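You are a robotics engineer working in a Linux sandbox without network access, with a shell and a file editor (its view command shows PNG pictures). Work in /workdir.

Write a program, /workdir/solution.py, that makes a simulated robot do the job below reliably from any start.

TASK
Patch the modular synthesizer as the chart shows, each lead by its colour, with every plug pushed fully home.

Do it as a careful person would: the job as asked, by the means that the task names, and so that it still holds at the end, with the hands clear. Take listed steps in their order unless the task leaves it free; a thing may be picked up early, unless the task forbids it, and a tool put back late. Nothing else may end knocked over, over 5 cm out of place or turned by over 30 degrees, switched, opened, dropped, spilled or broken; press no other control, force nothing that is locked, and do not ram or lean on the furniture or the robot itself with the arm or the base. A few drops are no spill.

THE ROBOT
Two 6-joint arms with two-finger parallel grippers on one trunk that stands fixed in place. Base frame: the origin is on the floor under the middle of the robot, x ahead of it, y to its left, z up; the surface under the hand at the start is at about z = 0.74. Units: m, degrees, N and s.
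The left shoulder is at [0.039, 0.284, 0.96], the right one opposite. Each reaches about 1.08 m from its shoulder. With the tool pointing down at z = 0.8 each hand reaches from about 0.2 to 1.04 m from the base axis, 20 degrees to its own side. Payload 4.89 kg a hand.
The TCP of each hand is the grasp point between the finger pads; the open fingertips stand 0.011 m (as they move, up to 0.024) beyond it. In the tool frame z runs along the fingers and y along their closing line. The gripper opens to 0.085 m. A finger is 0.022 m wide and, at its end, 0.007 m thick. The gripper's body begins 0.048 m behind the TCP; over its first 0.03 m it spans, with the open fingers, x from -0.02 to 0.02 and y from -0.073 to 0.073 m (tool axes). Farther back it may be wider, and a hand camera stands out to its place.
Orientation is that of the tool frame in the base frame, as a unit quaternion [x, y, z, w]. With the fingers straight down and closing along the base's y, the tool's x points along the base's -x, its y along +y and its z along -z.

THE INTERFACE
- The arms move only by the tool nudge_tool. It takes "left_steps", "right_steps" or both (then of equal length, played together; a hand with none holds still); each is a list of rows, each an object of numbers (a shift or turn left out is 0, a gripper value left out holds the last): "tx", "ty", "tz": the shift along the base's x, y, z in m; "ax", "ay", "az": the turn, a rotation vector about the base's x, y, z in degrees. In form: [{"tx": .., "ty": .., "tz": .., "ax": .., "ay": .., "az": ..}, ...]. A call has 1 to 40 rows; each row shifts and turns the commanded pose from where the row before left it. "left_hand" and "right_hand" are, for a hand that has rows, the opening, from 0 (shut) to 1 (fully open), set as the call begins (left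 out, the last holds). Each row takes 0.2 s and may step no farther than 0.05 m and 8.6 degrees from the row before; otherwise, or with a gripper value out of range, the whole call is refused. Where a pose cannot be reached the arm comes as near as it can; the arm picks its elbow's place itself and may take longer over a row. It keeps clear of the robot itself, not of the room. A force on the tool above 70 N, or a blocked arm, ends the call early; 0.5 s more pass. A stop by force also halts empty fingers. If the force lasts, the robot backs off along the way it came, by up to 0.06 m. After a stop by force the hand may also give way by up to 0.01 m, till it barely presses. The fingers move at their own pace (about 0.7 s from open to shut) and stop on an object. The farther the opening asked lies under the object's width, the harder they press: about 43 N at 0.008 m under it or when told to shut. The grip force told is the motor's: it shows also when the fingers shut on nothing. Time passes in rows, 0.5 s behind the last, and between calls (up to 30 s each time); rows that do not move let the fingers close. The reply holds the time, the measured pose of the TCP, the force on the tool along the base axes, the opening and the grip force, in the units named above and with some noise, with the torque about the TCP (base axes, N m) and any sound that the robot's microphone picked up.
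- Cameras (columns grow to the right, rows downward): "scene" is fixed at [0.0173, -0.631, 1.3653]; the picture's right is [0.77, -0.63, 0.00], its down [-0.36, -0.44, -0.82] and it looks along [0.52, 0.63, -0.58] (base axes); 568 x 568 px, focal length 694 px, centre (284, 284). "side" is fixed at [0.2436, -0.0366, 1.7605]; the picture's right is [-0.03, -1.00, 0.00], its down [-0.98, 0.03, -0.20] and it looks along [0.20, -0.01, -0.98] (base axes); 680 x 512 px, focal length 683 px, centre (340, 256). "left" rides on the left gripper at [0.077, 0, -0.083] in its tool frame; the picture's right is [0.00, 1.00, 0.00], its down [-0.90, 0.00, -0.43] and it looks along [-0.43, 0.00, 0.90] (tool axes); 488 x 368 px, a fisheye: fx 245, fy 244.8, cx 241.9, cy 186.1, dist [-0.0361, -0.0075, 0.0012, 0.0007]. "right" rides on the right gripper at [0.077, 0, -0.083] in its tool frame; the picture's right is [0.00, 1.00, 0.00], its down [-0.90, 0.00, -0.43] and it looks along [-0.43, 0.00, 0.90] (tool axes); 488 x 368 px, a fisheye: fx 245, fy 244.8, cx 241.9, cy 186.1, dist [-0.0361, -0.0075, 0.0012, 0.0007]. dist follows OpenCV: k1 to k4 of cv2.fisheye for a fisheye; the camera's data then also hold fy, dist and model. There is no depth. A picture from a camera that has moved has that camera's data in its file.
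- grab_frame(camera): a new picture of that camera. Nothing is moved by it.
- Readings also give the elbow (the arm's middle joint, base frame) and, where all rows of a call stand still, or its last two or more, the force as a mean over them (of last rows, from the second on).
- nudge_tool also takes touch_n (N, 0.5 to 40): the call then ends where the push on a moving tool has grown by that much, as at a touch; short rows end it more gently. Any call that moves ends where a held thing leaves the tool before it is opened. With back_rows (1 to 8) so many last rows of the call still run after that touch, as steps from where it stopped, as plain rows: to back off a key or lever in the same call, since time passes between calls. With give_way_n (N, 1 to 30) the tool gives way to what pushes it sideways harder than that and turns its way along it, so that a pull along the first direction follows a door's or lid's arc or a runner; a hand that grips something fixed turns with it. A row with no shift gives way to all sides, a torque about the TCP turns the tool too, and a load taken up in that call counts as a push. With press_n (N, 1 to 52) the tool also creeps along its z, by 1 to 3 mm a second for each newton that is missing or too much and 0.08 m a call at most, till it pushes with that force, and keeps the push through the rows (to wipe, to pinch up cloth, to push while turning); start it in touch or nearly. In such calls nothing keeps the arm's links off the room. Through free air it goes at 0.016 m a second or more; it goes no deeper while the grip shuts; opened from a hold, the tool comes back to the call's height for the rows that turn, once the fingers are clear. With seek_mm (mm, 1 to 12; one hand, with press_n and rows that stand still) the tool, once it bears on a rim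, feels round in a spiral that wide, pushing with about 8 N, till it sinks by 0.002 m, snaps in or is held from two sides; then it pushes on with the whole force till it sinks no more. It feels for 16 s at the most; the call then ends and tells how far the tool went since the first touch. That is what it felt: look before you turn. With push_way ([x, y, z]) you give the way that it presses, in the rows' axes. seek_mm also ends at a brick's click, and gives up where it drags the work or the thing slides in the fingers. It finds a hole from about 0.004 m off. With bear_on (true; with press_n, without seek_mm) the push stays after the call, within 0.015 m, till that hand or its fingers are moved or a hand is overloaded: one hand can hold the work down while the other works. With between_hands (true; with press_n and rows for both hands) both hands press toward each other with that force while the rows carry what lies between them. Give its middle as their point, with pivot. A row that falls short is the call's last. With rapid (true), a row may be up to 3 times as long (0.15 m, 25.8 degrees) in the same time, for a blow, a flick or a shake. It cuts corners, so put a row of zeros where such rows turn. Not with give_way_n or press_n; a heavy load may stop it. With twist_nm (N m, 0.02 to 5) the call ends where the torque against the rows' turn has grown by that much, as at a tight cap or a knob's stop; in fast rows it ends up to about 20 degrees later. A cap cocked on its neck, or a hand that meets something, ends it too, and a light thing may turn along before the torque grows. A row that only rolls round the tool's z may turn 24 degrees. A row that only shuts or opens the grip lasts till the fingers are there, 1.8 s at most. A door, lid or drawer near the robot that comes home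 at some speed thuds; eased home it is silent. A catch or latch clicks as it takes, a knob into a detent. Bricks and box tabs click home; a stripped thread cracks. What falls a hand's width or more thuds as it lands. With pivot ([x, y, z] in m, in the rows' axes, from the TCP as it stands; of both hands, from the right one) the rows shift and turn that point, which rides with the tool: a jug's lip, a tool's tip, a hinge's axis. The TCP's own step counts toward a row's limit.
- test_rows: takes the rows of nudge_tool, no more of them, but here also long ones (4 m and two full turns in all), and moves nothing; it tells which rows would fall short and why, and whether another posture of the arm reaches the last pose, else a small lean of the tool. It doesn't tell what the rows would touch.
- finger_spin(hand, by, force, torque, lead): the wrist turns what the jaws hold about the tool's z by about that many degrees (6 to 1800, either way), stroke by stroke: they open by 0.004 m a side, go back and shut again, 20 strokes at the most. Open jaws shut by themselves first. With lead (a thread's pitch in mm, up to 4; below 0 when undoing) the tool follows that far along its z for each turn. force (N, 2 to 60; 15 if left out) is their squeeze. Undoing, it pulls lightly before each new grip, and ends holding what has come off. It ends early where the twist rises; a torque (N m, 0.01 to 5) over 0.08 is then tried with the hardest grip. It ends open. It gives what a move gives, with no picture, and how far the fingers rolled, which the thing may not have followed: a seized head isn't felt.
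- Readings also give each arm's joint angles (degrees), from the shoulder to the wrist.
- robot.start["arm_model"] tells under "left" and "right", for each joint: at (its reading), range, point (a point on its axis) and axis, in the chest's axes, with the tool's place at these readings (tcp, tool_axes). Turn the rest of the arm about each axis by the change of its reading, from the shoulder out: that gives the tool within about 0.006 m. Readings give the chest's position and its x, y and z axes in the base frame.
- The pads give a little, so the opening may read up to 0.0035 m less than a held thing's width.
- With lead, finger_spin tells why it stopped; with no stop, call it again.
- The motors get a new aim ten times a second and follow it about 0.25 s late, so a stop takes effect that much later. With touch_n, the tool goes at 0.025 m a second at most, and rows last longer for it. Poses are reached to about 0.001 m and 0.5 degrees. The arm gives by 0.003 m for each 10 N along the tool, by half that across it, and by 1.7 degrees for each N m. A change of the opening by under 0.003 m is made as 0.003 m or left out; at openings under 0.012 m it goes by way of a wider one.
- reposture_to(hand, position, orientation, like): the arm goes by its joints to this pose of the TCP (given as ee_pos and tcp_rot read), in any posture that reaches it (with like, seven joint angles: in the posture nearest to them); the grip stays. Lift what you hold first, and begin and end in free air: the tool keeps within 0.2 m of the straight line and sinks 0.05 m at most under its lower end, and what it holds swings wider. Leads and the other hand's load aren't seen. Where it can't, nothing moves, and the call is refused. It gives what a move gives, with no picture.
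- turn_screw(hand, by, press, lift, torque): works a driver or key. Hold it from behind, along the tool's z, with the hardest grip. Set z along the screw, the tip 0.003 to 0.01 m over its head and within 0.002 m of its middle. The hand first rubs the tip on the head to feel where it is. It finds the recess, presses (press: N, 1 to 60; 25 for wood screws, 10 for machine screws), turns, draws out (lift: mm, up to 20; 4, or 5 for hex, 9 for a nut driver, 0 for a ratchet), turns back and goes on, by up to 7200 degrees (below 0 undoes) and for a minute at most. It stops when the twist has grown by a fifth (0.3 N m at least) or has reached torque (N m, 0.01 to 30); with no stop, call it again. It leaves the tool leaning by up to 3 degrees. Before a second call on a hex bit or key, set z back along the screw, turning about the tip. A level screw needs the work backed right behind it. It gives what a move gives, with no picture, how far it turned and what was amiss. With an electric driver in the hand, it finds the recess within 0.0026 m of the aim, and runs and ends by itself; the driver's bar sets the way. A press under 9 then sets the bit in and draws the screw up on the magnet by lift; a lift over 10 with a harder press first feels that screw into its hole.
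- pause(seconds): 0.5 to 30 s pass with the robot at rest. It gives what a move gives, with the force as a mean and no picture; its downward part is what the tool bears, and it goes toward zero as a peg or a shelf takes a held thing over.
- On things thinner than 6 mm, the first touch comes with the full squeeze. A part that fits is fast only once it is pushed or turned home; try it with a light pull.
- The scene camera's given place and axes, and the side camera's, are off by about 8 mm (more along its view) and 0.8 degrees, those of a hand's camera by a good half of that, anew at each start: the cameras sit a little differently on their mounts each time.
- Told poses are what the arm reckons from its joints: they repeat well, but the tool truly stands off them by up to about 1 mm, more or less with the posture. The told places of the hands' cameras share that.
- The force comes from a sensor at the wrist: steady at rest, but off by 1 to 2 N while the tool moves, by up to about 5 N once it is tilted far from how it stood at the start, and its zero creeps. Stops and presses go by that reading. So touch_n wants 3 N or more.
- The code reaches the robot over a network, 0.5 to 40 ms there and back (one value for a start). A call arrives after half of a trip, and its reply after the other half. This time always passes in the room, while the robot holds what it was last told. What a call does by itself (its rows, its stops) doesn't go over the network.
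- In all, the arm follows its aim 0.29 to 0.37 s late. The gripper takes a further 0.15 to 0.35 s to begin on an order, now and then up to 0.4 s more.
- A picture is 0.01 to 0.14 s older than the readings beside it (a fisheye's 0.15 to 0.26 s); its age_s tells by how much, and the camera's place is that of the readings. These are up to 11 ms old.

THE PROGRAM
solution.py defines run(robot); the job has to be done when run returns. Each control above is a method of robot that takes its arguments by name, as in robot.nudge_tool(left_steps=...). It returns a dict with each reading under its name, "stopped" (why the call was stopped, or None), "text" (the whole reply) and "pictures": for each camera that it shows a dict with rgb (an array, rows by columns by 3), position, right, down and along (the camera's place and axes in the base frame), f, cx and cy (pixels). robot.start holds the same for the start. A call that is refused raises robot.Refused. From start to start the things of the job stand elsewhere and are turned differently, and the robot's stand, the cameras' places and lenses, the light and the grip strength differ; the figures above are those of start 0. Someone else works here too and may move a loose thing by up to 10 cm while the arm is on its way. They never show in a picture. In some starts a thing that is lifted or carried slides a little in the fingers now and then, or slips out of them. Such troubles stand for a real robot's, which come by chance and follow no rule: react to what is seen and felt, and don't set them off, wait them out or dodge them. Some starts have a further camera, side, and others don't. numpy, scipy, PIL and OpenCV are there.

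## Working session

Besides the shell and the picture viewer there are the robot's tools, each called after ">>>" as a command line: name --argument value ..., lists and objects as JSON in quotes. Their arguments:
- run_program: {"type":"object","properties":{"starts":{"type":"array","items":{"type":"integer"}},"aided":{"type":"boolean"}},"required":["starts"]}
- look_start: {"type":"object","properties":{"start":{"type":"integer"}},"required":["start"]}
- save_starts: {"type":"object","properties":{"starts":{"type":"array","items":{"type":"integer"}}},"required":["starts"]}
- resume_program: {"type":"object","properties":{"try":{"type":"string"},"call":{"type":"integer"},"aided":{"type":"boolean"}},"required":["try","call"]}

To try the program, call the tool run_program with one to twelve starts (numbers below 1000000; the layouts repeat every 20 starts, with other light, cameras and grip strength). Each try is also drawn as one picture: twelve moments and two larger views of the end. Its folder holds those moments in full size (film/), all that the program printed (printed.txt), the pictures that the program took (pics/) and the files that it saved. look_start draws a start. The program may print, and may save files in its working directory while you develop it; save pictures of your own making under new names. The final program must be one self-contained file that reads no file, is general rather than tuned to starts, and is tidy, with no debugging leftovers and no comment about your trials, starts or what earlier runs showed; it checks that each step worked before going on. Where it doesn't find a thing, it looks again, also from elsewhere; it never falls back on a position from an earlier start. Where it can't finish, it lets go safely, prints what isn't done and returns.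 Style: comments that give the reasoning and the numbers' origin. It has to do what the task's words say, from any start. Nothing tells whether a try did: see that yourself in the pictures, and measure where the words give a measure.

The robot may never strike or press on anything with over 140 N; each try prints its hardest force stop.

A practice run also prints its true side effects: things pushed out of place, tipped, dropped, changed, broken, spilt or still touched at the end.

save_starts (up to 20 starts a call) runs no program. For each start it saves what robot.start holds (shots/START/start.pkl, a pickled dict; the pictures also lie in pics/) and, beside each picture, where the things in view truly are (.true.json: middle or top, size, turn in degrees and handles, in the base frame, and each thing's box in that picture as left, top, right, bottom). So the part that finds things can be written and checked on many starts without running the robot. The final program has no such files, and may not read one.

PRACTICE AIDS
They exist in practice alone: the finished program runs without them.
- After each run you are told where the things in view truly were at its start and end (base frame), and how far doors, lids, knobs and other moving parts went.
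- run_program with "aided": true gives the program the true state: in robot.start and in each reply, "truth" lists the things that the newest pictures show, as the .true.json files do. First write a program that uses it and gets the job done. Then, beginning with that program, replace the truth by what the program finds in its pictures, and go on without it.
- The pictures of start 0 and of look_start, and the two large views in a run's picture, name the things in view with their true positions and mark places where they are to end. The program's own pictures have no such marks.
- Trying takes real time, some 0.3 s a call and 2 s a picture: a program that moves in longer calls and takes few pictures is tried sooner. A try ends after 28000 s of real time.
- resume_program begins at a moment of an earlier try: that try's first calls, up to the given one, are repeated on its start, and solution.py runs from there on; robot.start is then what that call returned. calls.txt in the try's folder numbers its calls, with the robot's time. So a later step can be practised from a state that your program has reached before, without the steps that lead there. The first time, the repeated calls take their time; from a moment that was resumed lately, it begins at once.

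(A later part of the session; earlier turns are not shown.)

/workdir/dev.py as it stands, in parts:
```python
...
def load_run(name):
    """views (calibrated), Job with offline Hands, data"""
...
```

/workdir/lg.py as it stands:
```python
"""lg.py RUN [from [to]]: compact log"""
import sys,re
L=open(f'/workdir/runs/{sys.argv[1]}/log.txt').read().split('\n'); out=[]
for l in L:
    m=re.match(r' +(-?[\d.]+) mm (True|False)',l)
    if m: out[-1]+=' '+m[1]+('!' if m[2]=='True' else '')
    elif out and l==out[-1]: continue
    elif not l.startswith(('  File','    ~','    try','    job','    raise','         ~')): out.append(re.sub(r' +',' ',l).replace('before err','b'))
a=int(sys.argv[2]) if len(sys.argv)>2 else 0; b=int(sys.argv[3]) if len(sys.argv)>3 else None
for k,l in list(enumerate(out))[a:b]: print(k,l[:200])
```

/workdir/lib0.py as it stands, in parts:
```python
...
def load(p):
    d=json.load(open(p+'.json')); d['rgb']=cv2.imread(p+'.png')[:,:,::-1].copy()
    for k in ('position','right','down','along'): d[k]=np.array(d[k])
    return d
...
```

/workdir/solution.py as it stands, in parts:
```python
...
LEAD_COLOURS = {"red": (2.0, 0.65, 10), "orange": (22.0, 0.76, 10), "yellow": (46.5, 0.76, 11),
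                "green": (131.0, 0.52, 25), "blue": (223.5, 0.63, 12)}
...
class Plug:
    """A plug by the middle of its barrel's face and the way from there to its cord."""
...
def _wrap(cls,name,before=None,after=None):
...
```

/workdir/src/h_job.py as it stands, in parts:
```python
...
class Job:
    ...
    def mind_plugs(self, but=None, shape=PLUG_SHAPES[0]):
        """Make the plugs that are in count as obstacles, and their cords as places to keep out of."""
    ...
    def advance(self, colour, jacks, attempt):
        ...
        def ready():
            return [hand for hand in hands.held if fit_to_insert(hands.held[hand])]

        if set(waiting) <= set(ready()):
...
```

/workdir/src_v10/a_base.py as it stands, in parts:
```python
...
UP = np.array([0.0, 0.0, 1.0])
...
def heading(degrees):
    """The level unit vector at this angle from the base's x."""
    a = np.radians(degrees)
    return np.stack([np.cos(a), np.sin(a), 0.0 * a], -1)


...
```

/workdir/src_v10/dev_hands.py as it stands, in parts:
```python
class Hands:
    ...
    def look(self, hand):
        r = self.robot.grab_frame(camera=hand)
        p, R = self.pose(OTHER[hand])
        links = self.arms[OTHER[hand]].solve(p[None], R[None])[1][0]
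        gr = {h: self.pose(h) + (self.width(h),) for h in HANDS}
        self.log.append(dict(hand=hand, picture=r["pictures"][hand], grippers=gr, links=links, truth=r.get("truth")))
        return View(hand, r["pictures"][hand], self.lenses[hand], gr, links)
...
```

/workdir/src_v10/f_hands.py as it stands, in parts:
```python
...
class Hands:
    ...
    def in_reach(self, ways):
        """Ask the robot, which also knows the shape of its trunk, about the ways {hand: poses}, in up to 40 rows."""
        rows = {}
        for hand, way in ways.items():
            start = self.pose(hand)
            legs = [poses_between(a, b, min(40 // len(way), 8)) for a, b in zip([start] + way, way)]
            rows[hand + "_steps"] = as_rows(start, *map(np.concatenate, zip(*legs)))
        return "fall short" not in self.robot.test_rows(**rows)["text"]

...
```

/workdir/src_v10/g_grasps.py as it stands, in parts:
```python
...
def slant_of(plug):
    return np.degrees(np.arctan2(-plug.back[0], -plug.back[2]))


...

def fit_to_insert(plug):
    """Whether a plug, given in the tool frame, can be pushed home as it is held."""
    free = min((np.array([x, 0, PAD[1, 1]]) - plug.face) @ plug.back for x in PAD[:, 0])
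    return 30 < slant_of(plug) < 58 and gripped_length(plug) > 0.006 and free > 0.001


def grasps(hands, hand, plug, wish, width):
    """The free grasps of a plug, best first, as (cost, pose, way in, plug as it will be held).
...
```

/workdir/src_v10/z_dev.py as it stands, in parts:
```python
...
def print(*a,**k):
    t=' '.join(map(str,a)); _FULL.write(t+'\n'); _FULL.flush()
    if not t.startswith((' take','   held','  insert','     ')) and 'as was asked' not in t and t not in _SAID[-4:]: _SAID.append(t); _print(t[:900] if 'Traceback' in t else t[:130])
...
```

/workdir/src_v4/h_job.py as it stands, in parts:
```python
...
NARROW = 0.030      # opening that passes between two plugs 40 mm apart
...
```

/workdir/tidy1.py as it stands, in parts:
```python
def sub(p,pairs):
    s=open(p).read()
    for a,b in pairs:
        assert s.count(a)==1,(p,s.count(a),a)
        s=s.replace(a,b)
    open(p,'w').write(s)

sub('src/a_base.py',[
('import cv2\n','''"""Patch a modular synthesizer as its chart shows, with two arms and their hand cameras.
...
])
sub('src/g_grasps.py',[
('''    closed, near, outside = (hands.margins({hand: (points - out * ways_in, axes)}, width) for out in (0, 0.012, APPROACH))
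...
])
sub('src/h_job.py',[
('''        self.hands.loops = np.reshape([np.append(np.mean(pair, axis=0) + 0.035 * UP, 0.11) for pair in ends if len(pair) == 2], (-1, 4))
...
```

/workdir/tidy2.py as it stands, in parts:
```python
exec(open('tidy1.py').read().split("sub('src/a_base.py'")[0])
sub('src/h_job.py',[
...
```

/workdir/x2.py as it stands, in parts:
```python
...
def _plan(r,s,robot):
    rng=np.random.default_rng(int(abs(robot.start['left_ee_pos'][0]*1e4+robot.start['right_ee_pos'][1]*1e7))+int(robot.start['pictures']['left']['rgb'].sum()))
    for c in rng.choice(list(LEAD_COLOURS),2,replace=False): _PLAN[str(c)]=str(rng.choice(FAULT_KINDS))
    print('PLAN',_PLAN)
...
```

>>> run_program --starts '[4002,4007,4013,4015,4018,4024]' --aided true

```text
start 4002: the program ran to its end; ended at 1382 s after 848 calls; force stops 0; side effects: none; picture: runs/046_start4002/film.png
truly, at the start (base frame, m): yellow lead middle [0.529, 0.167, 0.743]; yellow plug middle [0.429, 0.148, 0.746], turned -68.0 degrees; yellow plug middle [0.444, 0.111, 0.746], turned -68.0 degrees; green lead middle [0.446, -0.352, 0.743]; green plug middle [0.348, -0.382, 0.746], turned -61.0 degrees; green plug middle [0.368, -0.417, 0.746], turned -61.0 degrees; red lead middle [0.398, 0.194, 0.743]; red plug middle [0.303, 0.157, 0.746], turned -57.0 degrees; red plug middle [0.325, 0.123, 0.746], turned -57.0 degrees; blue lead middle [0.565, -0.351, 0.743]; blue plug middle [0.479, -0.297, 0.746], turned -110.0 degrees; blue plug middle [0.465, -0.335, 0.746], turned -110.0 degrees; orange lead middle [0.369, -0.165, 0.743]; orange plug middle [0.39, -0.066, 0.746], turned 179.0 degrees; orange plug middle [0.35, -0.065, 0.746], turned 179.0 degrees; teal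 block middle [0.495, -0.48, 0.77], turned -102.0 degrees
truly, at the end (base frame, m): yellow lead middle [0.518, 0.003, 0.846]; yellow plug middle [0.458, 0.001, 0.802], turned -89.0 degrees; yellow plug middle [0.477, -0.051, 0.802], turned 31.0 degrees; green lead middle [0.547, -0.032, 0.85]; green plug middle [0.495, 0.015, 0.803], turned -140.0 degrees; green plug middle [0.497, -0.104, 0.803], turned -47.0 degrees; red lead middle [0.572, -0.084, 0.878]; red plug middle [0.554, -0.142, 0.803], turned 88.0 degrees; red plug middle [0.515, -0.037, 0.803], turned -95.0 degrees; blue lead middle [0.513, -0.155, 0.821]; blue plug middle [0.573, -0.195, 0.802], turned 90.0 degrees; blue plug middle [0.534, -0.09, 0.803], turned -81.0 degrees; orange lead middle [0.579, -0.175, 0.822]; orange plug middle [0.516, -0.156, 0.803], turned -176.0 degrees; orange plug middle [0.535, -0.209, 0.803], turned -50.0 degrees; orange block middle [0.415, -0.56, 0.785], turned -96.0 degrees
PLAN {'blue': 'hang', 'orange': 'bothB'}
   FAULT hang blue right c249
   [call 250 ['heard: thud, thud, thud']]
blue lead: the plug slipped out of the right hand
   FAULT bothB orange left c588
orange lead: the plug slipped out of the left hand
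Done: every lead is patched as the chart shows, and every plug is home.
plug z 0.802 0.803
seated 10 pecks 10 takes 12
calls 848 cpu 183

start 4007: the program ran to its end; ended at 1608 s after 950 calls; force stops 0; side effects: none; picture: runs/046_start4007/film.png
truly, at the start (base frame, m): yellow lead middle [0.642, 0.227, 0.743]; yellow plug middle [0.542, 0.212, 0.746], turned -70.0 degrees; yellow plug middle [0.555, 0.174, 0.746], turned -70.0 degrees; green lead middle [0.531, -0.318, 0.743]; green plug middle [0.43, -0.331, 0.746], turned -71.0 degrees; green plug middle [0.443, -0.369, 0.746], turned -71.0 degrees; red lead middle [0.501, 0.233, 0.743]; red plug middle [0.4, 0.23, 0.746], turned -81.0 degrees; red plug middle [0.407, 0.191, 0.746], turned -81.0 degrees; blue lead middle [0.612, -0.255, 0.743]; blue plug middle [0.511, -0.246, 0.746], turned -84.0 degrees; blue plug middle [0.515, -0.285, 0.746], turned -81.0 degrees; orange lead middle [0.469, 0.004, 0.743]; orange plug middle [0.426, 0.096, 0.746], turned -144.0 degrees; orange plug middle [0.394, 0.073, 0.746], turned -144.0 degrees; polish bottle middle [0.645, 0.375, 0.795], turned -75.0 degrees
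truly, at the end (base frame, m): yellow lead middle [0.591, 0.052, 0.847]; yellow plug middle [0.533, 0.073, 0.802], turned -148.0 degrees; yellow plug middle [0.539, 0.017, 0.802], turned -75.0 degrees; green lead middle [0.515, 0.026, 0.819]; green plug middle [0.544, -0.039, 0.803], turned 1.0 degrees; green plug middle [0.573, 0.076, 0.802], turned 155.0 degrees; red lead middle [0.539, -0.039, 0.815]; red plug middle [0.589, -0.091, 0.803], turned 87.0 degrees; red plug middle [0.579, 0.021, 0.802], turned 145.0 degrees; blue lead middle [0.539, -0.094, 0.84]; blue plug middle [0.594, -0.147, 0.803], turned -16.0 degrees; blue plug middle [0.584, -0.035, 0.802], turned 154.0 degrees; orange lead middle [0.609, -0.115, 0.845]; orange plug middle [0.549, -0.095, 0.802], turned -106.0 degrees; orange plug middle [0.554, -0.15, 0.802], turned -14.0 degrees; orange block middle [0.465, -0.51, 0.785], turned -96.0 degrees
PLAN {'red': 'bothA', 'yellow': 'hang'}
   FAULT bothA red left c135
red lead: the plug slipped out of the left hand
red lead: no free way to the red plug
   FAULT hang yellow left c749
   [call 750 ['heard: thud, thud']]
yellow lead: the plug slipped out of the left hand
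Done: every lead is patched as the chart shows, and every plug is home.
plug z 0.802 0.803
seated 10 pecks 10 takes 16
calls 950 cpu 192

start 4013: the program ran to its end; ended at 1609 s after 971 calls; force stops 0; side effects: none; picture: runs/046_start4013/film.png
truly, at the start (base frame, m): yellow lead middle [0.407, 0.327, 0.743]; yellow plug middle [0.309, 0.356, 0.746], turned -95.0 degrees; yellow plug middle [0.306, 0.316, 0.746], turned -95.0 degrees; green lead middle [0.501, -0.225, 0.743]; green plug middle [0.417, -0.167, 0.746], turned -113.0 degrees; green plug middle [0.401, -0.204, 0.746], turned -113.0 degrees; red lead middle [0.513, 0.417, 0.743]; red plug middle [0.412, 0.407, 0.746], turned -73.0 degrees; red plug middle [0.424, 0.369, 0.746], turned -73.0 degrees; blue lead middle [0.43, -0.071, 0.743]; blue plug middle [0.347, -0.012, 0.746], turned -114.0 degrees; blue plug middle [0.331, -0.049, 0.746], turned -114.0 degrees; orange lead middle [0.282, 0.07, 0.743]; orange plug middle [0.334, 0.157, 0.746], turned 160.0 degrees; orange plug middle [0.296, 0.171, 0.746], turned 160.0 degrees; polish bottle middle [0.545, 0.525, 0.795], turned -75.0 degrees
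truly, at the end (base frame, m): yellow lead middle [0.499, 0.189, 0.88]; yellow plug middle [0.462, 0.16, 0.802], turned -10.0 degrees; yellow plug middle [0.455, 0.216, 0.803], turned -78.0 degrees; green lead middle [0.515, 0.162, 0.885]; green plug middle [0.468, 0.105, 0.803], turned -68.0 degrees; green plug middle [0.494, 0.221, 0.803], turned 169.0 degrees; red lead middle [0.557, 0.113, 0.817]; red plug middle [0.501, 0.165, 0.803], turned -112.0 degrees; red plug middle [0.515, 0.054, 0.803], turned -50.0 degrees; blue lead middle [0.566, 0.051, 0.825]; blue plug middle [0.508, 0.109, 0.803], turned 177.0 degrees; blue plug middle [0.522, -0.002, 0.802], turned -91.0 degrees; orange lead middle [0.536, 0.02, 0.835]; orange plug middle [0.475, 0.049, 0.803], turned -105.0 degrees; orange plug middle [0.482, -0.007, 0.803], turned -50.0 degrees; oil bottle middle [0.38, 0.52, 0.783], turned -75.0 degrees
PLAN {'red': 'second', 'yellow': 'bothB'}
   FAULT second red right c165
   [call 166 ['heard: thud']]
red lead: the plug slipped out of the right hand
   [call 192 ['heard: pop']]
   FAULT bothB yellow right c839
yellow lead: the plug slipped out of the right hand
Done: every lead is patched as the chart shows, and every plug is home.
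synth moved [-1.  0.  0.]
plug z 0.802 0.803
seated 10 pecks 13 takes 12
calls 971 cpu 189

start 4015: the program ran to its end; ended at 1397 s after 840 calls; force stops 0; side effects: none; picture: runs/046_start4015/film.png
truly, at the start (base frame, m): yellow lead middle [0.662, 0.37, 0.743]; yellow plug middle [0.56, 0.367, 0.746], turned -77.0 degrees; yellow plug middle [0.569, 0.328, 0.746], turned -77.0 degrees; green lead middle [0.58, -0.163, 0.743]; green plug middle [0.478, -0.174, 0.746], turned -73.0 degrees; green plug middle [0.49, -0.212, 0.746], turned -73.0 degrees; red lead middle [0.669, 0.436, 0.743]; red plug middle [0.569, 0.453, 0.746], turned -88.0 degrees; red plug middle [0.57, 0.413, 0.746], turned -88.0 degrees; blue lead middle [0.49, -0.092, 0.743]; blue plug middle [0.416, -0.021, 0.746], turned -122.0 degrees; blue plug middle [0.395, -0.055, 0.746], turned -122.0 degrees; orange lead middle [0.472, 0.11, 0.743]; orange plug middle [0.52, 0.2, 0.746], turned 163.0 degrees; orange plug middle [0.482, 0.212, 0.746], turned 163.0 degrees; teal block middle [0.595, -0.28, 0.77], turned -102.0 degrees
truly, at the end (base frame, m): yellow lead middle [0.66, 0.226, 0.838]; yellow plug middle [0.603, 0.246, 0.803], turned -114.0 degrees; yellow plug middle [0.603, 0.19, 0.803], turned -37.0 degrees; green lead middle [0.601, 0.207, 0.861]; green plug middle [0.603, 0.134, 0.802], turned -71.0 degrees; green plug middle [0.643, 0.246, 0.803], turned 133.0 degrees; red lead middle [0.673, 0.13, 0.886]; red plug middle [0.643, 0.078, 0.803], turned 46.0 degrees; red plug middle [0.643, 0.19, 0.803], turned -115.0 degrees; blue lead middle [0.674, 0.084, 0.881]; blue plug middle [0.643, 0.022, 0.803], turned -69.0 degrees; blue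 plug middle [0.643, 0.134, 0.803], turned 166.0 degrees; orange lead middle [0.658, 0.037, 0.851]; orange plug middle [0.603, 0.078, 0.803], turned -110.0 degrees; orange plug middle [0.603, 0.022, 0.802], turned -32.0 degrees; oil bottle middle [0.53, 0.52, 0.783], turned -75.0 degrees
PLAN {'yellow': 'bothB', 'blue': 'bothB'}
   FAULT bothB blue left c266
blue lead: the plug slipped out of the left hand
   FAULT bothB yellow right c696
   [call 697 ['heard: thud']]
yellow lead: the plug slipped out of the right hand
Done: every lead is patched as the chart shows, and every plug is home.
plug z 0.802 0.803
seated 10 pecks 10 takes 12
calls 840 cpu 163

start 4018: the program ran to its end; ended at 1909 s after 1129 calls; force stops 0; side effects: none; picture: runs/046_start4018/film.png
truly, at the start (base frame, m): yellow lead middle [0.387, 0.234, 0.743]; yellow plug middle [0.291, 0.269, 0.746], turned -99.0 degrees; yellow plug middle [0.285, 0.23, 0.746], turned -99.0 degrees; green lead middle [0.432, -0.276, 0.743]; green plug middle [0.341, -0.235, 0.746], turned -107.0 degrees; green plug middle [0.329, -0.273, 0.746], turned -107.0 degrees; red lead middle [0.365, 0.382, 0.743]; red plug middle [0.263, 0.371, 0.746], turned -73.0 degrees; red plug middle [0.275, 0.333, 0.746], turned -73.0 degrees; blue lead middle [0.454, -0.189, 0.743]; blue plug middle [0.37, -0.132, 0.746], turned -113.0 degrees; blue plug middle [0.354, -0.169, 0.746], turned -113.0 degrees; orange lead middle [0.332, -0.069, 0.743]; orange plug middle [0.312, 0.032, 0.746], turned -143.0 degrees; orange plug middle [0.28, 0.008, 0.746], turned -143.0 degrees; polish bottle middle [0.545, 0.475, 0.795], turned -75.0 degrees
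truly, at the end (base frame, m): yellow lead middle [0.444, 0.116, 0.833]; yellow plug middle [0.411, 0.184, 0.802], turned -112.0 degrees; yellow plug middle [0.403, 0.128, 0.803], turned 63.0 degrees; green lead middle [0.388, 0.138, 0.821]; green plug middle [0.395, 0.073, 0.802], turned -17.0 degrees; green plug middle [0.45, 0.178, 0.803], turned -137.0 degrees; red lead middle [0.394, 0.072, 0.817]; red plug middle [0.427, 0.012, 0.803], turned 43.0 degrees; red plug middle [0.443, 0.122, 0.803], turned 168.0 degrees; blue lead middle [0.471, 0.011, 0.817]; blue plug middle [0.435, 0.067, 0.802], turned 164.0 degrees; blue plug middle [0.419, -0.044, 0.803], turned -2.0 degrees; orange lead middle [0.354, -0.014, 0.821]; orange plug middle [0.379, -0.038, 0.802], turned -23.0 degrees; orange plug middle [0.387, 0.017, 0.802], turned -118.0 degrees; oil bottle middle [0.38, 0.47, 0.783], turned -75.0 degrees
PLAN {'red': 'bothA', 'yellow': 'bothA'}
   FAULT bothA red left c135
red lead: the plug slipped out of the left hand
   [call 565 ['heard: pop']]
   NOCORD v168 yellow [ 0.35  -0.54   0.759]
   NOCORD v171 yellow [ 0.35  -0.54   0.758]
   CAUGHT c950 [0.31 0.27 0.79] [-0.6 -0.7  0.4]
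   ASIDE [0.03 0.21 0.09] [ 1.92 -2.97  1.71]
   FAULT bothA yellow left c992
yellow lead: the plug slipped out of the left hand
Done: every lead is patched as the chart shows, and every plug is home.
plug z 0.802 0.803
seated 10 pecks 15 takes 15
calls 1129 cpu 225

start 4024: the program ran to its end; ended at 1636 s after 1007 calls; force stops 0; side effects: none; picture: runs/046_start4024/film.png
truly, at the start (base frame, m): yellow lead middle [0.45, 0.166, 0.743]; yellow plug middle [0.352, 0.192, 0.746], turned -94.0 degrees; yellow plug middle [0.35, 0.152, 0.746], turned -94.0 degrees; green lead middle [0.587, -0.34, 0.743]; green plug middle [0.512, -0.271, 0.746], turned -121.0 degrees; green plug middle [0.491, -0.305, 0.746], turned -121.0 degrees; red lead middle [0.603, 0.294, 0.743]; red plug middle [0.504, 0.317, 0.746], turned -91.0 degrees; red plug middle [0.503, 0.277, 0.746], turned -91.0 degrees; blue lead middle [0.472, -0.175, 0.743]; blue plug middle [0.369, -0.181, 0.746], turned -67.0 degrees; blue plug middle [0.384, -0.217, 0.746], turned -67.0 degrees; orange lead middle [0.407, -0.005, 0.743]; orange plug middle [0.376, 0.091, 0.746], turned -151.0 degrees; orange plug middle [0.341, 0.072, 0.746], turned -151.0 degrees; patch chart middle [0.801, -0.047, 0.873], turned -81.0 degrees
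truly, at the end (base frame, m): yellow lead middle [0.563, 0.097, 0.836]; yellow plug middle [0.505, 0.114, 0.803], turned -58.0 degrees; yellow plug middle [0.51, 0.059, 0.803], turned 119.0 degrees; green lead middle [0.482, 0.065, 0.832]; green plug middle [0.514, 0.003, 0.802], turned 17.0 degrees; green plug middle [0.545, 0.117, 0.802], turned 173.0 degrees; red lead middle [0.608, 0.008, 0.852]; red plug middle [0.558, -0.05, 0.803], turned 46.0 degrees; red plug middle [0.549, 0.062, 0.803], turned -109.0 degrees; blue lead middle [0.611, -0.056, 0.841]; blue plug middle [0.554, 0.006, 0.803], turned -178.0 degrees; blue plug middle [0.562, -0.106, 0.803], turned -62.0 degrees; orange lead middle [0.532, -0.086, 0.895]; orange plug middle [0.523, -0.109, 0.803], turned 30.0 degrees; orange plug middle [0.518, -0.053, 0.803], turned -109.0 degrees; orange block middle [0.415, -0.46, 0.785], turned -96.0 degrees
PLAN {'yellow': 'hang', 'blue': 'second'}
   FAULT second blue left c310
blue lead: the plug slipped out of the left hand
   [call 337 ['heard: pop']]
   CAUGHT c801 [0.37 0.19 0.78] [-0.3 -0.5  0.5]
   ASIDE [-0.02  0.24  0.09] [ 1.48  0.32 -1.31]
   FAULT hang yellow left c826
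   [call 827 ['heard: thud, thud']]
yellow lead: the plug slipped out of the left hand
   PROUD red inf v173
Done: every lead is patched as the chart shows, and every plug is home.
plug z 0.802 0.803
seated 10 pecks 12 takes 13
calls 1007 cpu 196
```

```bash
cd /workdir; python3 lg.py 046_start4018 22 46 | cut -c1-120; echo; python3 lg.py 046_start4007 3 22 | cut -c1-130
```

```text
22  held v66 r [11.8 0.3 28.9] slant 47 lat -1 s 0.94 err [-0.4 0. -0.3] tilt 2/2
23  insert c346 left (2, 'rear') yaw -28 13.4!
24  held v70 r [11.9 -0.1 29.5] slant 45 lat 0 s 0.87 err [ 0.1 0.2 -0.1] tilt 2/0
25  insert c373 right (4, 'rear') yaw 12 13.6!
26  take c424 v83 green right [ 0.332 -0.232 0.746] 0.99 err [1. 0. 0.] tilt 90/90 cost 0.26 slant 90 skew 0
27  up c450 [ 0.35 -0.24 1.16] [-0.2 0.1 -0.6]
28  take c470 v88 green left [0.406 0.03 0.92 ] 0.80 err [0.4 0.1 3.4] tilt 7/5 cost -1.10 slant 45 skew 0
29  take c494 v91 green right [ 0.384 -0.007 0.951] 0.83 err [0.7 0.9 0.2] tilt 19/20 cost -1.06 slant 53 skew 0
30  held v92 l [12.3 0.3 32.8] slant 50 lat 0 s 0.97 err [1.3 0.6 0. ] tilt 5/2
31  insert c507 left (0, 'rear') yaw 1 13.6!
32  held v96 r [13.4 0.1 27.1] slant 59 lat -0 s 0.93 err [ 0.1 -0.3 0.6] tilt 6/6
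33  [call 565 ['heard: pop']]
34  up c584 [0.44 0.18 1.16] [-0.2 -0.9 0.8]
35  take c594 v108 green right [ 0.34 -0.004 0.95 ] 0.97 err [ 0.2 -1.4 2.5] tilt 26/26 cost -0.79 slant 45 skew 0
36  held v109 l [11.6 0.1 31.5] slant 50 lat 0 s 0.91 err [1.7 0.4 0.1] tilt 5/1
37  insert c607 left (0, 'rear') yaw 2 6.8
38  held v113 l [11.5 0.2 31.5] slant 52 lat 0 s 0.88 err [ 2.8 0.1 -0.4] tilt 2/5
39  insert c626 left (0, 'rear') yaw 2 5.8
40  held v117 l [11.7 0.1 32. ] slant 54 lat -1 s 0.81 err [ 3.5 0. -0.7] tilt 1/8
41  insert c645 left (0, 'rear') yaw 2 0.8
42  held v121 l [11.6 -0. 29.8] slant 42 lat -1 s 0.67 err [-1. 0.3 0.8] tilt 11/9
43  held v121 r [12.5 -0.2 31.5] slant 45 lat 1 s 1.06 err [-0.2 -0.1 0.4] tilt 1/2
44  insert c659 left (0, 'rear') yaw 2 12.7!
45  held v125 r [13.1 0.2 31.4] slant 50 lat -0 s 0.81 err [ 0.2 -0.2 -0.5] tilt 5/2

3  take c127 v30 red right [0.475 0.002 0.942] 0.98 err [-0.5 -0.6 0.3] tilt 1/1 cost -1.26 slant 45 skew 0
4  FAULT bothA red left c135
5 red lead: the plug slipped out of the left hand
6  up c151 [ 0.57 -0.12 1.16] [-0. -0.2 -0.5]
7  take c161 v33 red left [0.409 0.005 0.969] 0.98 err [-0.5 2.8 2.7] tilt 49/48 cost -1.26 slant 45 skew 0
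8 red lead: no free way to the red plug
9  take c173 v35 red left [0.409 0.005 0.969] 0.98 err [-0.4 2.8 2.9] tilt 49/48 cost -1.03 slant 45 skew 10
10  held v36 r [11.5 -0.4 28. ] slant 48 lat -1 s 1.20 err [-1.1 -0.8 -0.5] tilt 3/1
11  held v36 l [12.7 -1.4 34.4] slant 43 lat 4 s 0.98 err [-0.9 -0.2 0.9] tilt 4/3
12  insert c187 left (1, 'rear') yaw -30 13.2!
13  held v40 r [10.6 -0.3 29. ] slant 46 lat -0 s 1.04 err [-0.1 -0.6 -0.2] tilt 2/2
14  insert c215 right (3, 'rear') yaw 40 13.7!
15  take c267 v53 blue right [ 0.5 -0.247 0.746] 0.99 err [-0.1 -0.3 0. ] tilt 90/90 cost 0.40 slant 115 skew 0
16  up c293 [ 0.51 -0.25 1.16] [-0.6 -0.2 -0.4]
17  take c309 v57 blue left [0.481 0.033 0.91 ] 0.85 err [ 0.1 -0.2 1.6] tilt 3/3 cost -1.26 slant 45 skew 0
18  take c334 v60 blue right [ 0.432 -0.02 0.961] 0.98 err [-0.7 -0.9 1. ] tilt 12/12 cost -1.06 slant 53 skew 0
19  held v61 l [13.3 -0.7 31.2] slant 45 lat 1 s 0.94 err [-0.6 0.3 0.1] tilt 1/0
20  held v61 r [13.2 -0.5 28.4] slant 54 lat 0 s 1.15 err [-0.5 -0.6 0.1] tilt 9/9
21  insert c347 left (2, 'rear') yaw -15 13.8!
```

```bash
cd /workdir && cat > t12.py <<'EOF'
import pickle,glob,re,numpy as np
n=0
for r in sorted(glob.glob('runs/03[0-9]_*')+glob.glob('runs/04[0-36]_*')):
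    try: d=pickle.load(open(r+'/views.pkl','rb'))
    except Exception as e: continue
    first={}
    for l in open(r+'/log.txt'):
        m=re.match(r' take c(\d+) v(\d+) (\w+)',l)
        if m: first.setdefault(m[3],int(m[1]))
    seen={}; said=set(); n+=1
    for e in d['log']:
        for t in e['truth'] or []:
            nm=t['name']
            if nm.endswith('plug') or 'block' in nm: continue
            if nm.endswith('lead') and e['call']>first.get(nm.split()[0],1e9)+3: continue
            c=np.array(t['centre']); c0=seen.setdefault(nm,c)
            if np.linalg.norm(c-c0)>0.02 and nm not in said:
                said.add(nm); print(r[5:],nm,'call',e['call'],(c-c0).round(3),'takes',sorted(first.values()))
print(n)
EOF
python3 t12.py | cut -c1-150
```

```text
030_start6 green lead call 327 [-0.206  0.232 -0.701] takes [89, 238, 864, 978]
030_start6 modular synthesizer call 327 [-0.034  0.016  0.   ] takes [89, 238, 864, 978]
031_start6 green lead call 318 [ 0.015  0.049 -0.002] takes [282]
033_start3 red lead call 248 [ 0.015 -0.003 -0.019] takes [188]
034_start6 green lead call 274 [-0.025  0.106  0.336] takes [89, 238, 380, 510, 626]
035_start12 modular synthesizer call 367 [-0.035  0.068  0.   ] takes [89, 211, 381, 526, 661]
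035_start18 modular synthesizer call 454 [-0.02   0.045  0.   ] takes [89, 208, 355, 777, 953]
035_start18 oil bottle call 945 [-0.023 -0.104 -0.03 ] takes [89, 208, 355, 777, 953]
035_start18 cleaner bottle call 1240 [0.015 0.05  0.   ] takes [89, 208, 355, 777, 953]
035_start5 yellow lead call 123 [-0.023  0.02   0.   ] takes [89, 206, 323, 451, 568]
036_start11 orange lead call 276 [-0.067 -0.032 -0.001] takes [89, 242, 368, 529, 752]
037_start19 modular synthesizer call 543 [-0.022  0.006  0.   ] takes [89, 274, 403, 540, 698]
037_start31 orange lead call 284 [-0.04  -0.015  0.   ] takes [89, 250, 381, 537, 802]
038_start24 yellow lead call 776 [-0.127 -0.052  0.276] takes [780]
038_start24 green lead call 846 [-0.013  0.003 -0.061] takes [780]
038_start24 red lead call 971 [-0.068 -0.252  0.045] takes [780]
038_start24 blue lead call 971 [-0.042 -0.275 -0.036] takes [780]
038_start24 orange lead call 971 [-0.025 -0.333 -0.022] takes [780]
038_start24 modular synthesizer call 977 [-0.057 -0.276  0.03 ] takes [780]
039_start362 modular synthesizer call 486 [-0.035 -0.025  0.   ] takes [89, 219, 349, 483, 1776]
039_start605 yellow lead call 123 [-0.026  0.02   0.   ] takes [89, 218, 376, 505, 649]
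039_start726 green lead call 502 [ 0.006 -0.028 -0.742] takes [89, 466, 1101, 1232]
042_start31 orange lead call 533 [-0.053 -0.029 -0.001] takes [115, 249, 496, 691, 850]
042_start31 oil bottle call 1128 [-0.019  0.038 -0.03 ] takes [115, 249, 496, 691, 850]
042_start605 red lead call 158 [ 0.001 -0.141  0.043] takes [118, 280, 487, 644, 776]
043_start31 orange lead call 293 [-0.062 -0.028 -0.001] takes [89, 259, 390, 545, 676]
043_start605 yellow lead call 123 [-0.033  0.026  0.   ] takes [89, 218, 371, 504, 648]
55
```

```bash
cd /workdir && python3 - <<'EOF'
exec(open('tidy1.py').read().split("sub('src/a_base.py'")[0])
sub('src/g_grasps.py',[('''def fit_to_insert(plug):
    """Whether a plug, given in the tool frame, can be pushed home as it is held."""
''','''def fit_to_insert(plug, leeway):
    """Whether a plug, given in the tool frame, can be pushed home as it is held, with `leeway` degrees more slant."""
'''),("return 30 < slant_of(plug) < 58 and","return 30 < slant_of(plug) < 58 + leeway and")])
sub('src/h_job.py',[('''            return [hand for hand in hands.held if fit_to_insert(hands.held[hand])]
''','''            # Once one end is in, a new grip is dear, so a hand may lie as flat as its camera clears the table.
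            return [hand for hand in hands.held if fit_to_insert(hands.held[hand], 8 if len(waiting) == 1 else 0)]
''')])
EOF
cat > x3.py <<'EOF'

_PLAN={}; _COL=[None]; _RNG=[None]
def _plan(r,s,robot):
    rng=_RNG[0]=np.random.default_rng(int(robot.start['pictures']['left']['rgb'].sum()))
    for c,k in zip(rng.permutation(list(LEAD_COLOURS)),['lead','synth','synth2','steep','steep']): _PLAN[str(c)]=k
    print('PLAN',_PLAN)
_wrap(Job,'__init__',after=_plan)
_wrap(Job,'advance',before=lambda s,colour,*a:_COL.__setitem__(0,colour))
def _due(kind):
    if _PLAN.get(_COL[0])!=kind: return False
    del _PLAN[_COL[0]]; print('   FAULT',kind,_COL[0]); return True
_take0=Job.take
def _take(s,hand,colour,plug,options,*a):
    if plug.middle[2]<0.8 and _due('lead'):
        d=_RNG[0].uniform(0.03,0.08)*heading(_RNG[0].uniform(-40,40)+(-90 if plug.middle[1]>0 else 90))*0.5
        plug=Plug(plug.face+d,plug.back,plug.score); options=grasps(s.hands,hand,plug,-UP,NARROW)
    return _take0(s,hand,colour,plug,options,*a)
Job.take=_take
_hover0=Job.hover
def _hover(s,hand,jack,attempt):
    if len(s.hands.held)==2 and _due('synth'):
        s.synth=s.hands.room.synth=s.synth+np.append(_RNG[0].uniform(0.06,0.1)*heading(_RNG[0].uniform(90,270))[:2],_RNG[0].uniform(-12,12)); s.mind_plugs()
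    _hover0(s,hand,jack,attempt)
Job.hover=_hover
_pick0=Job.pick
def _pick(s,*a):
    if _due('synth2'): s.synth=s.hands.room.synth=s.synth+np.append(0.1*heading(_RNG[0].uniform(0,360))[:2],_RNG[0].uniform(-15,15)); s.mind_plugs()
    _pick0(s,*a)
Job.pick=_pick
_th0=Job.take_hanging; _fit0=fit_to_insert; _pip0=plug_in_pads; _STEEP=set()
def _th(s,hand,colour,attempt):
    global plug_in_pads
    if _due('steep'): plug_in_pads=lambda slant,depth:_pip0(61 if slant in(45,53) else slant,depth); _STEEP.add(colour)
    try: return _th0(s,hand,colour,attempt)
    finally: plug_in_pads=_pip0
Job.take_hanging=_th
fit_to_insert=lambda plug,leeway:_fit0(plug,8 if _COL[0] in _STEEP else leeway)
EOF
./build.sh dev && cat x3.py >> solution.py
```

```text
1984 solution.py
```

>>> run_program --starts '[5001,5008,5010,5019]' --aided true

```text
start 5001: the program ran to its end; ended at 1606 s after 1002 calls; force stops 0; side effects: none; picture: runs/047_start5001/film.png
truly, at the start (base frame, m): yellow lead middle [0.378, 0.285, 0.743]; yellow plug middle [0.278, 0.27, 0.746], turned -70.0 degrees; yellow plug middle [0.291, 0.233, 0.746], turned -70.0 degrees; green lead middle [0.348, -0.086, 0.743]; green plug middle [0.249, -0.109, 0.746], turned -66.0 degrees; green plug middle [0.265, -0.146, 0.746], turned -66.0 degrees; red lead middle [0.517, 0.339, 0.743]; red plug middle [0.424, 0.38, 0.746], turned -103.0 degrees; red plug middle [0.415, 0.341, 0.746], turned -103.0 degrees; blue lead middle [0.413, -0.241, 0.743]; blue plug middle [0.342, -0.168, 0.746], turned -124.0 degrees; blue plug middle [0.32, -0.201, 0.746], turned -124.0 degrees; orange lead middle [0.331, 0.023, 0.743]; orange plug middle [0.313, 0.123, 0.746], turned -159.0 degrees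; orange plug middle [0.276, 0.109, 0.746], turned -159.0 degrees; polish bottle middle [0.545, 0.475, 0.795], turned -75.0 degrees
truly, at the end (base frame, m): yellow lead middle [0.468, 0.159, 0.88]; yellow plug middle [0.427, 0.129, 0.803], turned 63.0 degrees; yellow plug middle [0.419, 0.185, 0.803], turned -99.0 degrees; green lead middle [0.5, 0.122, 0.836]; green plug middle [0.459, 0.189, 0.803], turned -120.0 degrees; green plug middle [0.433, 0.073, 0.802], turned -66.0 degrees; red lead middle [0.43, 0.073, 0.824]; red plug middle [0.479, 0.023, 0.803], turned 23.0 degrees; red plug middle [0.466, 0.134, 0.802], turned -152.0 degrees; blue lead middle [0.495, 0.026, 0.891]; blue plug middle [0.486, -0.033, 0.803], turned -67.0 degrees; blue plug middle [0.473, 0.078, 0.803], turned 126.0 degrees; orange lead middle [0.445, -0.009, 0.895]; orange plug middle [0.447, -0.038, 0.803], turned 41.0 degrees; orange plug middle [0.44, 0.018, 0.803], turned -106.0 degrees; oil bottle middle [0.38, 0.47, 0.783], turned -75.0 degrees
PLAN {'red': 'lead', 'orange': 'synth', 'blue': 'synth2', 'green': 'steep', 'yellow': 'steep'}
   FAULT lead red
red lead: the red plug has moved
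   FAULT synth2 blue
   MOVED v58 [-48.5 -87.2   0.5]
   FAULT steep green
   FAULT synth orange
   MOVED v125 [52.9 34.7 -2.7]
   FAULT steep yellow
   [c852 short ["right hand out of reach, approached as far as the arm can: row 3 (row 3: the arm would meet the robot's body; sho
yellow lead: the right hand fell short (out of reach)
   [c871 short ["right hand out of reach, approached as far as the arm can: row 3 (row 3: the arm would meet the robot's body; sho
Done: every lead is patched as the chart shows, and every plug is home.
plug z 0.802 0.803
seated 10 pecks 15 takes 12
calls 1002 cpu 203

start 5008: the program ran to its end; ended at 1743 s after 1058 calls; force stops 0; side effects: none; picture: runs/047_start5008/film.png
truly, at the start (base frame, m): yellow lead middle [0.524, 0.229, 0.743]; yellow plug middle [0.433, 0.273, 0.746], turned -105.0 degrees; yellow plug middle [0.423, 0.235, 0.746], turned -105.0 degrees; green lead middle [0.533, -0.268, 0.743]; green plug middle [0.44, -0.227, 0.746], turned -102.0 degrees; green plug middle [0.431, -0.267, 0.746], turned -102.0 degrees; red lead middle [0.445, 0.337, 0.743]; red plug middle [0.35, 0.376, 0.746], turned -101.0 degrees; red plug middle [0.343, 0.337, 0.746], turned -101.0 degrees; blue lead middle [0.49, -0.119, 0.743]; blue plug middle [0.396, -0.08, 0.746], turned -101.0 degrees; blue plug middle [0.388, -0.119, 0.746], turned -101.0 degrees; orange lead middle [0.308, -0.079, 0.742]; orange plug middle [0.373, -0.001, 0.746], turned 151.0 degrees; orange plug middle [0.338, 0.018, 0.746], turned 151.0 degrees; cleaner bottle middle [0.56, 0.47, 0.789], turned -75.0 degrees
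truly, at the end (base frame, m): yellow lead middle [0.6, 0.127, 0.864]; yellow plug middle [0.548, 0.163, 0.802], turned -111.0 degrees; yellow plug middle [0.547, 0.107, 0.803], turned -57.0 degrees; green lead middle [0.526, 0.121, 0.843]; green plug middle [0.546, 0.051, 0.803], turned 23.0 degrees; green plug middle [0.588, 0.162, 0.803], turned 148.0 degrees; red lead middle [0.549, 0.047, 0.823]; red plug middle [0.585, -0.006, 0.803], turned -114.0 degrees; red plug middle [0.587, 0.106, 0.802], turned 121.0 degrees; blue lead middle [0.541, -0.003, 0.844]; blue plug middle [0.585, -0.062, 0.803], turned -27.0 degrees; blue plug middle [0.586, 0.05, 0.803], turned 165.0 degrees; orange lead middle [0.598, -0.037, 0.866]; orange plug middle [0.545, -0.061, 0.803], turned -61.0 degrees; orange plug middle [0.546, -0.005, 0.803], turned 76.0 degrees; oil bottle middle [0.48, 0.47, 0.783], turned -75.0 degrees
PLAN {'blue': 'lead', 'red': 'synth', 'yellow': 'synth2', 'orange': 'steep', 'green': 'steep'}
   FAULT synth red
   MOVED v31 [85.5  3.5  8.9]
red lead: no room for both hands over the panel
   [call 245 ['heard: pop']]
   FAULT lead blue
blue lead: the blue plug has moved
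   FAULT steep green
   FAULT steep orange
   FAULT synth2 yellow
   MOVED v165 [ 78.6 -61.6  -6.1]
   PROUD red inf v190
Done: every lead is patched as the chart shows, and every plug is home.
plug z 0.802 0.803
seated 10 pecks 13 takes 15
calls 1058 cpu 199

start 5010: the program ran to its end; ended at 1413 s after 854 calls; force stops 0; side effects: none; picture: runs/047_start5010/film.png
truly, at the start (base frame, m): yellow lead middle [0.564, 0.173, 0.743]; yellow plug middle [0.468, 0.14, 0.746], turned -60.0 degrees; yellow plug middle [0.488, 0.106, 0.746], turned -60.0 degrees; green lead middle [0.533, -0.36, 0.743]; green plug middle [0.431, -0.359, 0.746], turned -79.0 degrees; green plug middle [0.439, -0.398, 0.746], turned -79.0 degrees; red lead middle [0.47, 0.166, 0.743]; red plug middle [0.391, 0.174, 0.746], turned -116.0 degrees; red plug middle [0.374, 0.138, 0.746], turned -116.0 degrees; blue lead middle [0.419, -0.269, 0.743]; blue plug middle [0.316, -0.264, 0.746], turned -63.0 degrees; blue plug middle [0.334, -0.3, 0.746], turned -63.0 degrees; orange lead middle [0.431, -0.143, 0.743]; orange plug middle [0.388, -0.051, 0.746], turned -144.0 degrees; orange plug middle [0.356, -0.075, 0.746], turned -144.0 degrees; patch chart middle [0.776, 0.041, 0.873], turned -101.0 degrees
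truly, at the end (base frame, m): yellow lead middle [0.522, -0.027, 0.891]; yellow plug middle [0.492, -0.049, 0.802], turned 84.0 degrees; yellow plug middle [0.494, 0.007, 0.802], turned -112.0 degrees; green lead middle [0.536, -0.051, 0.888]; green plug middle [0.49, -0.105, 0.803], turned -74.0 degrees; green plug middle [0.534, 0.006, 0.802], turned 166.0 degrees; red lead middle [0.58, -0.11, 0.828]; red plug middle [0.528, -0.162, 0.802], turned 150.0 degrees; red plug middle [0.532, -0.05, 0.802], turned -114.0 degrees; blue lead middle [0.578, -0.148, 0.837]; blue plug middle [0.526, -0.218, 0.803], turned 4.0 degrees; blue plug middle [0.53, -0.106, 0.802], turned 59.0 degrees; orange lead middle [0.5, -0.17, 0.895]; orange plug middle [0.486, -0.216, 0.803], turned -21.0 degrees; orange plug middle [0.488, -0.16, 0.803], turned 180.0 degrees; orange block middle [0.415, -0.56, 0.785], turned -96.0 degrees
PLAN {'orange': 'lead', 'blue': 'synth', 'red': 'synth2', 'green': 'steep', 'yellow': 'steep'}
   FAULT synth2 red
   MOVED v20 [99.6 -0.7 12.5]
   FAULT synth blue
   MOVED v56 [42.  89.2  0.4]
   FAULT steep green
   FAULT lead orange
orange lead: the orange plug has moved
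   CAUGHT c567 [ 0.4  -0.07  0.79] [ 2.4 -4.2 -1.5]
   ASIDE [0.01 0.24 0.03] [0.08 0.16 0.24]
   NOCORD v129 yellow [ 0.4   -0.737  0.764]
   FAULT steep yellow
Done: every lead is patched as the chart shows, and every plug is home.
plug z 0.802 0.803
seated 10 pecks 11 takes 12
calls 854 cpu 157

start 5019: the program ran to its end; ended at 1712 s after 1102 calls; force stops 4, the hardest at 481 N; side effects: pressed on the robot itself with the arm or base; picture: runs/047_start5019/film.png
truly, at the start (base frame, m): yellow lead middle [0.544, 0.183, 0.743]; yellow plug middle [0.463, 0.244, 0.746], turned -116.0 degrees; yellow plug middle [0.445, 0.208, 0.746], turned -115.0 degrees; green lead middle [0.347, -0.274, 0.743]; green plug middle [0.255, -0.23, 0.746], turned -104.0 degrees; green plug middle [0.245, -0.269, 0.746], turned -104.0 degrees; red lead middle [0.351, 0.367, 0.743]; red plug middle [0.253, 0.332, 0.746], turned -51.0 degrees; red plug middle [0.279, 0.301, 0.746], turned -51.0 degrees; blue lead middle [0.451, -0.222, 0.743]; blue plug middle [0.355, -0.186, 0.746], turned -99.0 degrees; blue plug middle [0.349, -0.225, 0.746], turned -99.0 degrees; orange lead middle [0.328, 0.048, 0.743]; orange plug middle [0.349, 0.148, 0.746], turned 179.0 degrees; orange plug middle [0.309, 0.148, 0.746], turned 179.0 degrees; polish bottle middle [0.545, 0.425, 0.795], turned -75.0 degrees
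truly, at the end (base frame, m): yellow lead middle [0.446, 0.071, 0.849]; yellow plug middle [0.407, 0.074, 0.803], turned -135.0 degrees; yellow plug middle [0.404, 0.13, 0.803], turned -118.0 degrees; green lead middle [0.478, 0.072, 0.861]; green plug middle [0.411, 0.018, 0.803], turned -71.0 degrees; green plug middle [0.444, 0.133, 0.803], turned -162.0 degrees; red lead middle [0.496, 0.015, 0.865]; red plug middle [0.454, -0.035, 0.803], turned -33.0 degrees; red plug middle [0.447, 0.077, 0.803], turned -100.0 degrees; blue lead middle [0.483, -0.032, 0.887]; blue plug middle [0.458, -0.091, 0.803], turned -74.0 degrees; blue plug middle [0.451, 0.021, 0.803], turned 134.0 degrees; orange lead middle [0.449, -0.059, 0.886]; orange plug middle [0.418, -0.094, 0.803], turned 26.0 degrees; orange plug middle [0.415, -0.037, 0.803], turned -105.0 degrees; orange block middle [0.365, -0.46, 0.785], turned -96.0 degrees
PLAN {'yellow': 'lead', 'orange': 'synth', 'blue': 'synth2', 'red': 'steep', 'green': 'steep'}
   FAULT steep red
red lead: lost sight of the synthesizer
   [call 241 ['heard: pop']]
   FAULT synth2 blue
   MOVED v87 [ 95.1  32.1 -12. ]
   FAULT steep green
   [call 705 stopped: row 6 (left hand): the force on the tool passed its limit at 481 N (the readings are from after the stop)]
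orange lead: the left hand fell short (stopped in row 6 (left hand): the force on the tool passed its limit at 481 N (the readings
   [call 707 stopped: row 2 (left hand): the force on the tool passed its limit at 201 N (the readings are from after the stop)]
orange lead: the left hand fell short (stopped in row 2 (left hand): the force on the tool passed its limit at 201 N (the readings
   [call 709 stopped: row 2 (left hand): the force on the tool passed its limit at 197 N (the readings are from after the stop)]
orange lead: the left hand fell short (stopped in row 2 (left hand): the force on the tool passed its limit at 197 N (the readings
   [call 711 stopped: row 3 (left hand): the force on the tool passed its limit at 157 N (the readings are from after the stop)]
orange lead: the left hand fell short (stopped in row 3 (left hand): the force on the tool passed its limit at 157 N (the readings
   FAULT synth orange
   MOVED v141 [13.1 81.7 -1.6]
   FAULT lead yellow
yellow lead: the yellow plug has moved
   CAUGHT c932 [0.44 0.21 0.79] [ 1.9 -0.9 -1.3]
   ASIDE [0.   0.15 0.09] [ 1.22  0.88 -0.92]
   MOVED v178 [-12.1   5.1   5.7]
Done: every lead is patched as the chart shows, and every plug is home.
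synth moved [-12.   5.   6.]
plug z 0.803 0.803
seated 10 pecks 14 takes 13
calls 1102 cpu 207
```

```bash
cd /workdir; python3 lg.py 047_start5019 | grep -n "" | sed -n '36,56p' | cut -c1-130; cat > t12.py <<'EOF'
from dev import *
vs,job=load_run('047_start5019')
for n in range(694,715):
    k,kw,r=job.calls[n]
    if k=='grab_frame': print(n,k,kw); continue
    if k=='test_rows': print(n,k,list(kw),r['text'][:100].replace('\n',' ')); continue
    print(n,{a:(len(b) if isinstance(b,list) else round(b,2)) for a,b in kw.items()},'L',r['left_ee_pos'],np.round(r['left_joint angles']).astype(int),r['left_contact_force'],'R',r['right_ee_pos'],r['right_contact_force'])
EOF
python3 t12.py
```

```text
36:35  insert c531 left (2, 'rear') yaw -22 13.4!
37:36  take c582 v115 green right [ 0.245 -0.228 0.746] 0.99 err [ 0.6 -0.2 0. ] tilt 90/90 cost -0.73 slant 45 skew 10
38:37  up c608 [ 0.27 -0.23 1.16] [ 0.6 -0.1 0.1]
39:38  FAULT steep green
40:39  take c624 v119 green left [ 0.407 -0.004 0.941] 0.86 err [ 0.5 -0.1 1.9] tilt 6/4 cost -1.10 slant 61 skew 0
41:40  held v120 r [ 7. 0.5 34.8] slant 46 lat -3 s 1.04 err [-1.2 -0.7 0.6] tilt 3/4
42:41  held v120 l [17.1 -0.2 25.7] slant 64 lat 0 s 1.04 err [-0.2 -0. 1.2] tilt 19/19
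43:42  insert c637 right (2, 'front') yaw 18 18.7!
44:43  held v124 l [17.2 -0. 26.1] slant 64 lat 0 s 0.93 err [ 0.1 -0.4 0.3] tilt 0/0
45:44  insert c684 left (0, 'rear') yaw 23 13.3!
46:45  [call 705 stopped: row 6 (left hand): the force on the tool passed its limit at 481 N (the readings are from after the stop
47:46 orange lead: the left hand fell short (stopped in row 6 (left hand): the force on the tool passed its limit at 481 N (the re
48:47  [call 707 stopped: row 2 (left hand): the force on the tool passed its limit at 201 N (the readings are from after the stop
49:48 orange lead: the left hand fell short (stopped in row 2 (left hand): the force on the tool passed its limit at 201 N (the re
50:49  [call 709 stopped: row 2 (left hand): the force on the tool passed its limit at 197 N (the readings are from after the stop
51:50 orange lead: the left hand fell short (stopped in row 2 (left hand): the force on the tool passed its limit at 197 N (the re
52:51  [call 711 stopped: row 3 (left hand): the force on the tool passed its limit at 157 N (the readings are from after the stop
53:52 orange lead: the left hand fell short (stopped in row 3 (left hand): the force on the tool passed its limit at 157 N (the re
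54:53  take c742 v137 orange left [0.309 0.158 0.746] 0.99 err [-0.5 -0.8 0. ] tilt 90/90 cost -0.90 slant 45 skew 0
55:54  up c768 [0.31 0.13 1.16] [-0.6 0.4 0.2]
56:55  take c780 v140 orange right [ 0.395 -0.015 0.944] 0.98 err [0.2 0.7 0.3] tilt 4/4 cost -1.26 slant 45 skew 0
694 {'left_steps': 5} L [0.4507, 0.1215, 0.819] [ 46  47   0 130 215 148  48] [0.5, 3.6, 11.2] R [0.4976, -0.0205, 0.9825] [-0.4, -0.6, -0.2]
695 {'left_steps': 5} L [0.4505, 0.1215, 0.8189] [ 46  47   0 130 215 148  48] [0.3, 3.9, 16.6] R [0.4975, -0.0205, 0.9825] [-0.2, -0.2, -0.4]
696 {'left_steps': 5} L [0.4505, 0.1215, 0.8188] [ 46  47   0 130 215 148  48] [-1.6, 3.5, 22.2] R [0.4974, -0.0205, 0.9826] [-0.2, -0.7, -0.5]
697 {'left_steps': 5} L [0.4509, 0.1216, 0.819] [ 46  46   0 130 214 148  48] [1.1, 4.0, 5.3] R [0.4976, -0.0205, 0.9824] [-0.3, -0.3, -0.5]
698 {'left_steps': 3} L [0.451, 0.1216, 0.819] [ 46  46   0 131 214 148  48] [0.5, 3.8, 1.9] R [0.4977, -0.0205, 0.9824] [-0.1, -0.3, -0.4]
699 {'left_steps': 6, 'left_hand': 0.35} L [0.4511, 0.1213, 0.8179] [ 46  46   0 130 214 148  48] [0.5, 3.1, -1.3] R [0.4977, -0.0205, 0.9824] [-0.2, -0.4, -0.3]
700 {'left_steps': 7} L [0.4012, 0.0999, 0.8438] [ 53  39   0 133 199 151  60] [0.6, 3.5, -1.8] R [0.4977, -0.0204, 0.9824] [-0.1, -0.6, -0.3]
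701 test_rows ['left_steps'] every row is in reach
702 {'left_steps': 7} L [0.3263, 0.0681, 0.8827] [ 64  26   0 134 165 154  83] [0.8, 3.0, -2.0] R [0.4977, -0.0204, 0.9824] [-0.3, -0.2, -0.2]
703 {'left_steps': 6, 'left_hand': 0.0} L [0.3263, 0.068, 0.8827] [ 64  26   0 134 165 154  83] [0.6, 3.3, -2.0] R [0.4977, -0.0205, 0.9824] [-0.3, -0.4, -0.4]
704 test_rows ['left_steps'] every row is in reach
705 {'left_steps': 24, 'left_hand': 1.0} L [0.4011, 0.0708, 0.9472] [ 59  27   0 125 148 172 105] [129.8, -38.5, -96.4] R [0.5039, -0.0235, 0.9773] [5.2, -2.4, -4.2]
706 test_rows ['left_steps'] every row is in reach
707 {'left_steps': 30, 'left_hand': 1.0} L [0.3253, 0.1013, 0.8708] [ 65  38   0 136 173 172 101] [95.1, -15.0, -114.4] R [0.4989, -0.0218, 0.9812] [1.1, -1.5, -1.2]
708 test_rows ['left_steps'] every row is in reach
709 {'left_steps': 26, 'left_hand': 1.0} L [0.3404, 0.0947, 0.8608] [ 63  43   0 133 183 172  94] [102.8, -36.8, -4.9] R [0.4953, -0.0169, 0.9832] [-1.6, 2.1, 0.7]
710 test_rows ['left_steps'] every row is in reach
711 {'left_steps': 28, 'left_hand': 1.0} L [0.3638, 0.0924, 0.8323] [ 60  49   0 131 201 167  55] [18.7, 9.9, -19.0] R [0.4973, -0.0201, 0.9823] [0.1, -0.3, 0.0]
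712 test_rows ['left_steps'] every row is in reach
713 {'left_steps': 27, 'left_hand': 1.0} L [0.4697, 0.6391, 1.1275] [ -43   -8    0  100   96   94 -135] [0.1, -0.2, 0.2] R [0.4972, -0.02, 0.9822] [-0.3, -0.5, -0.2]
714 test_rows ['right_steps'] every row is in reach
```

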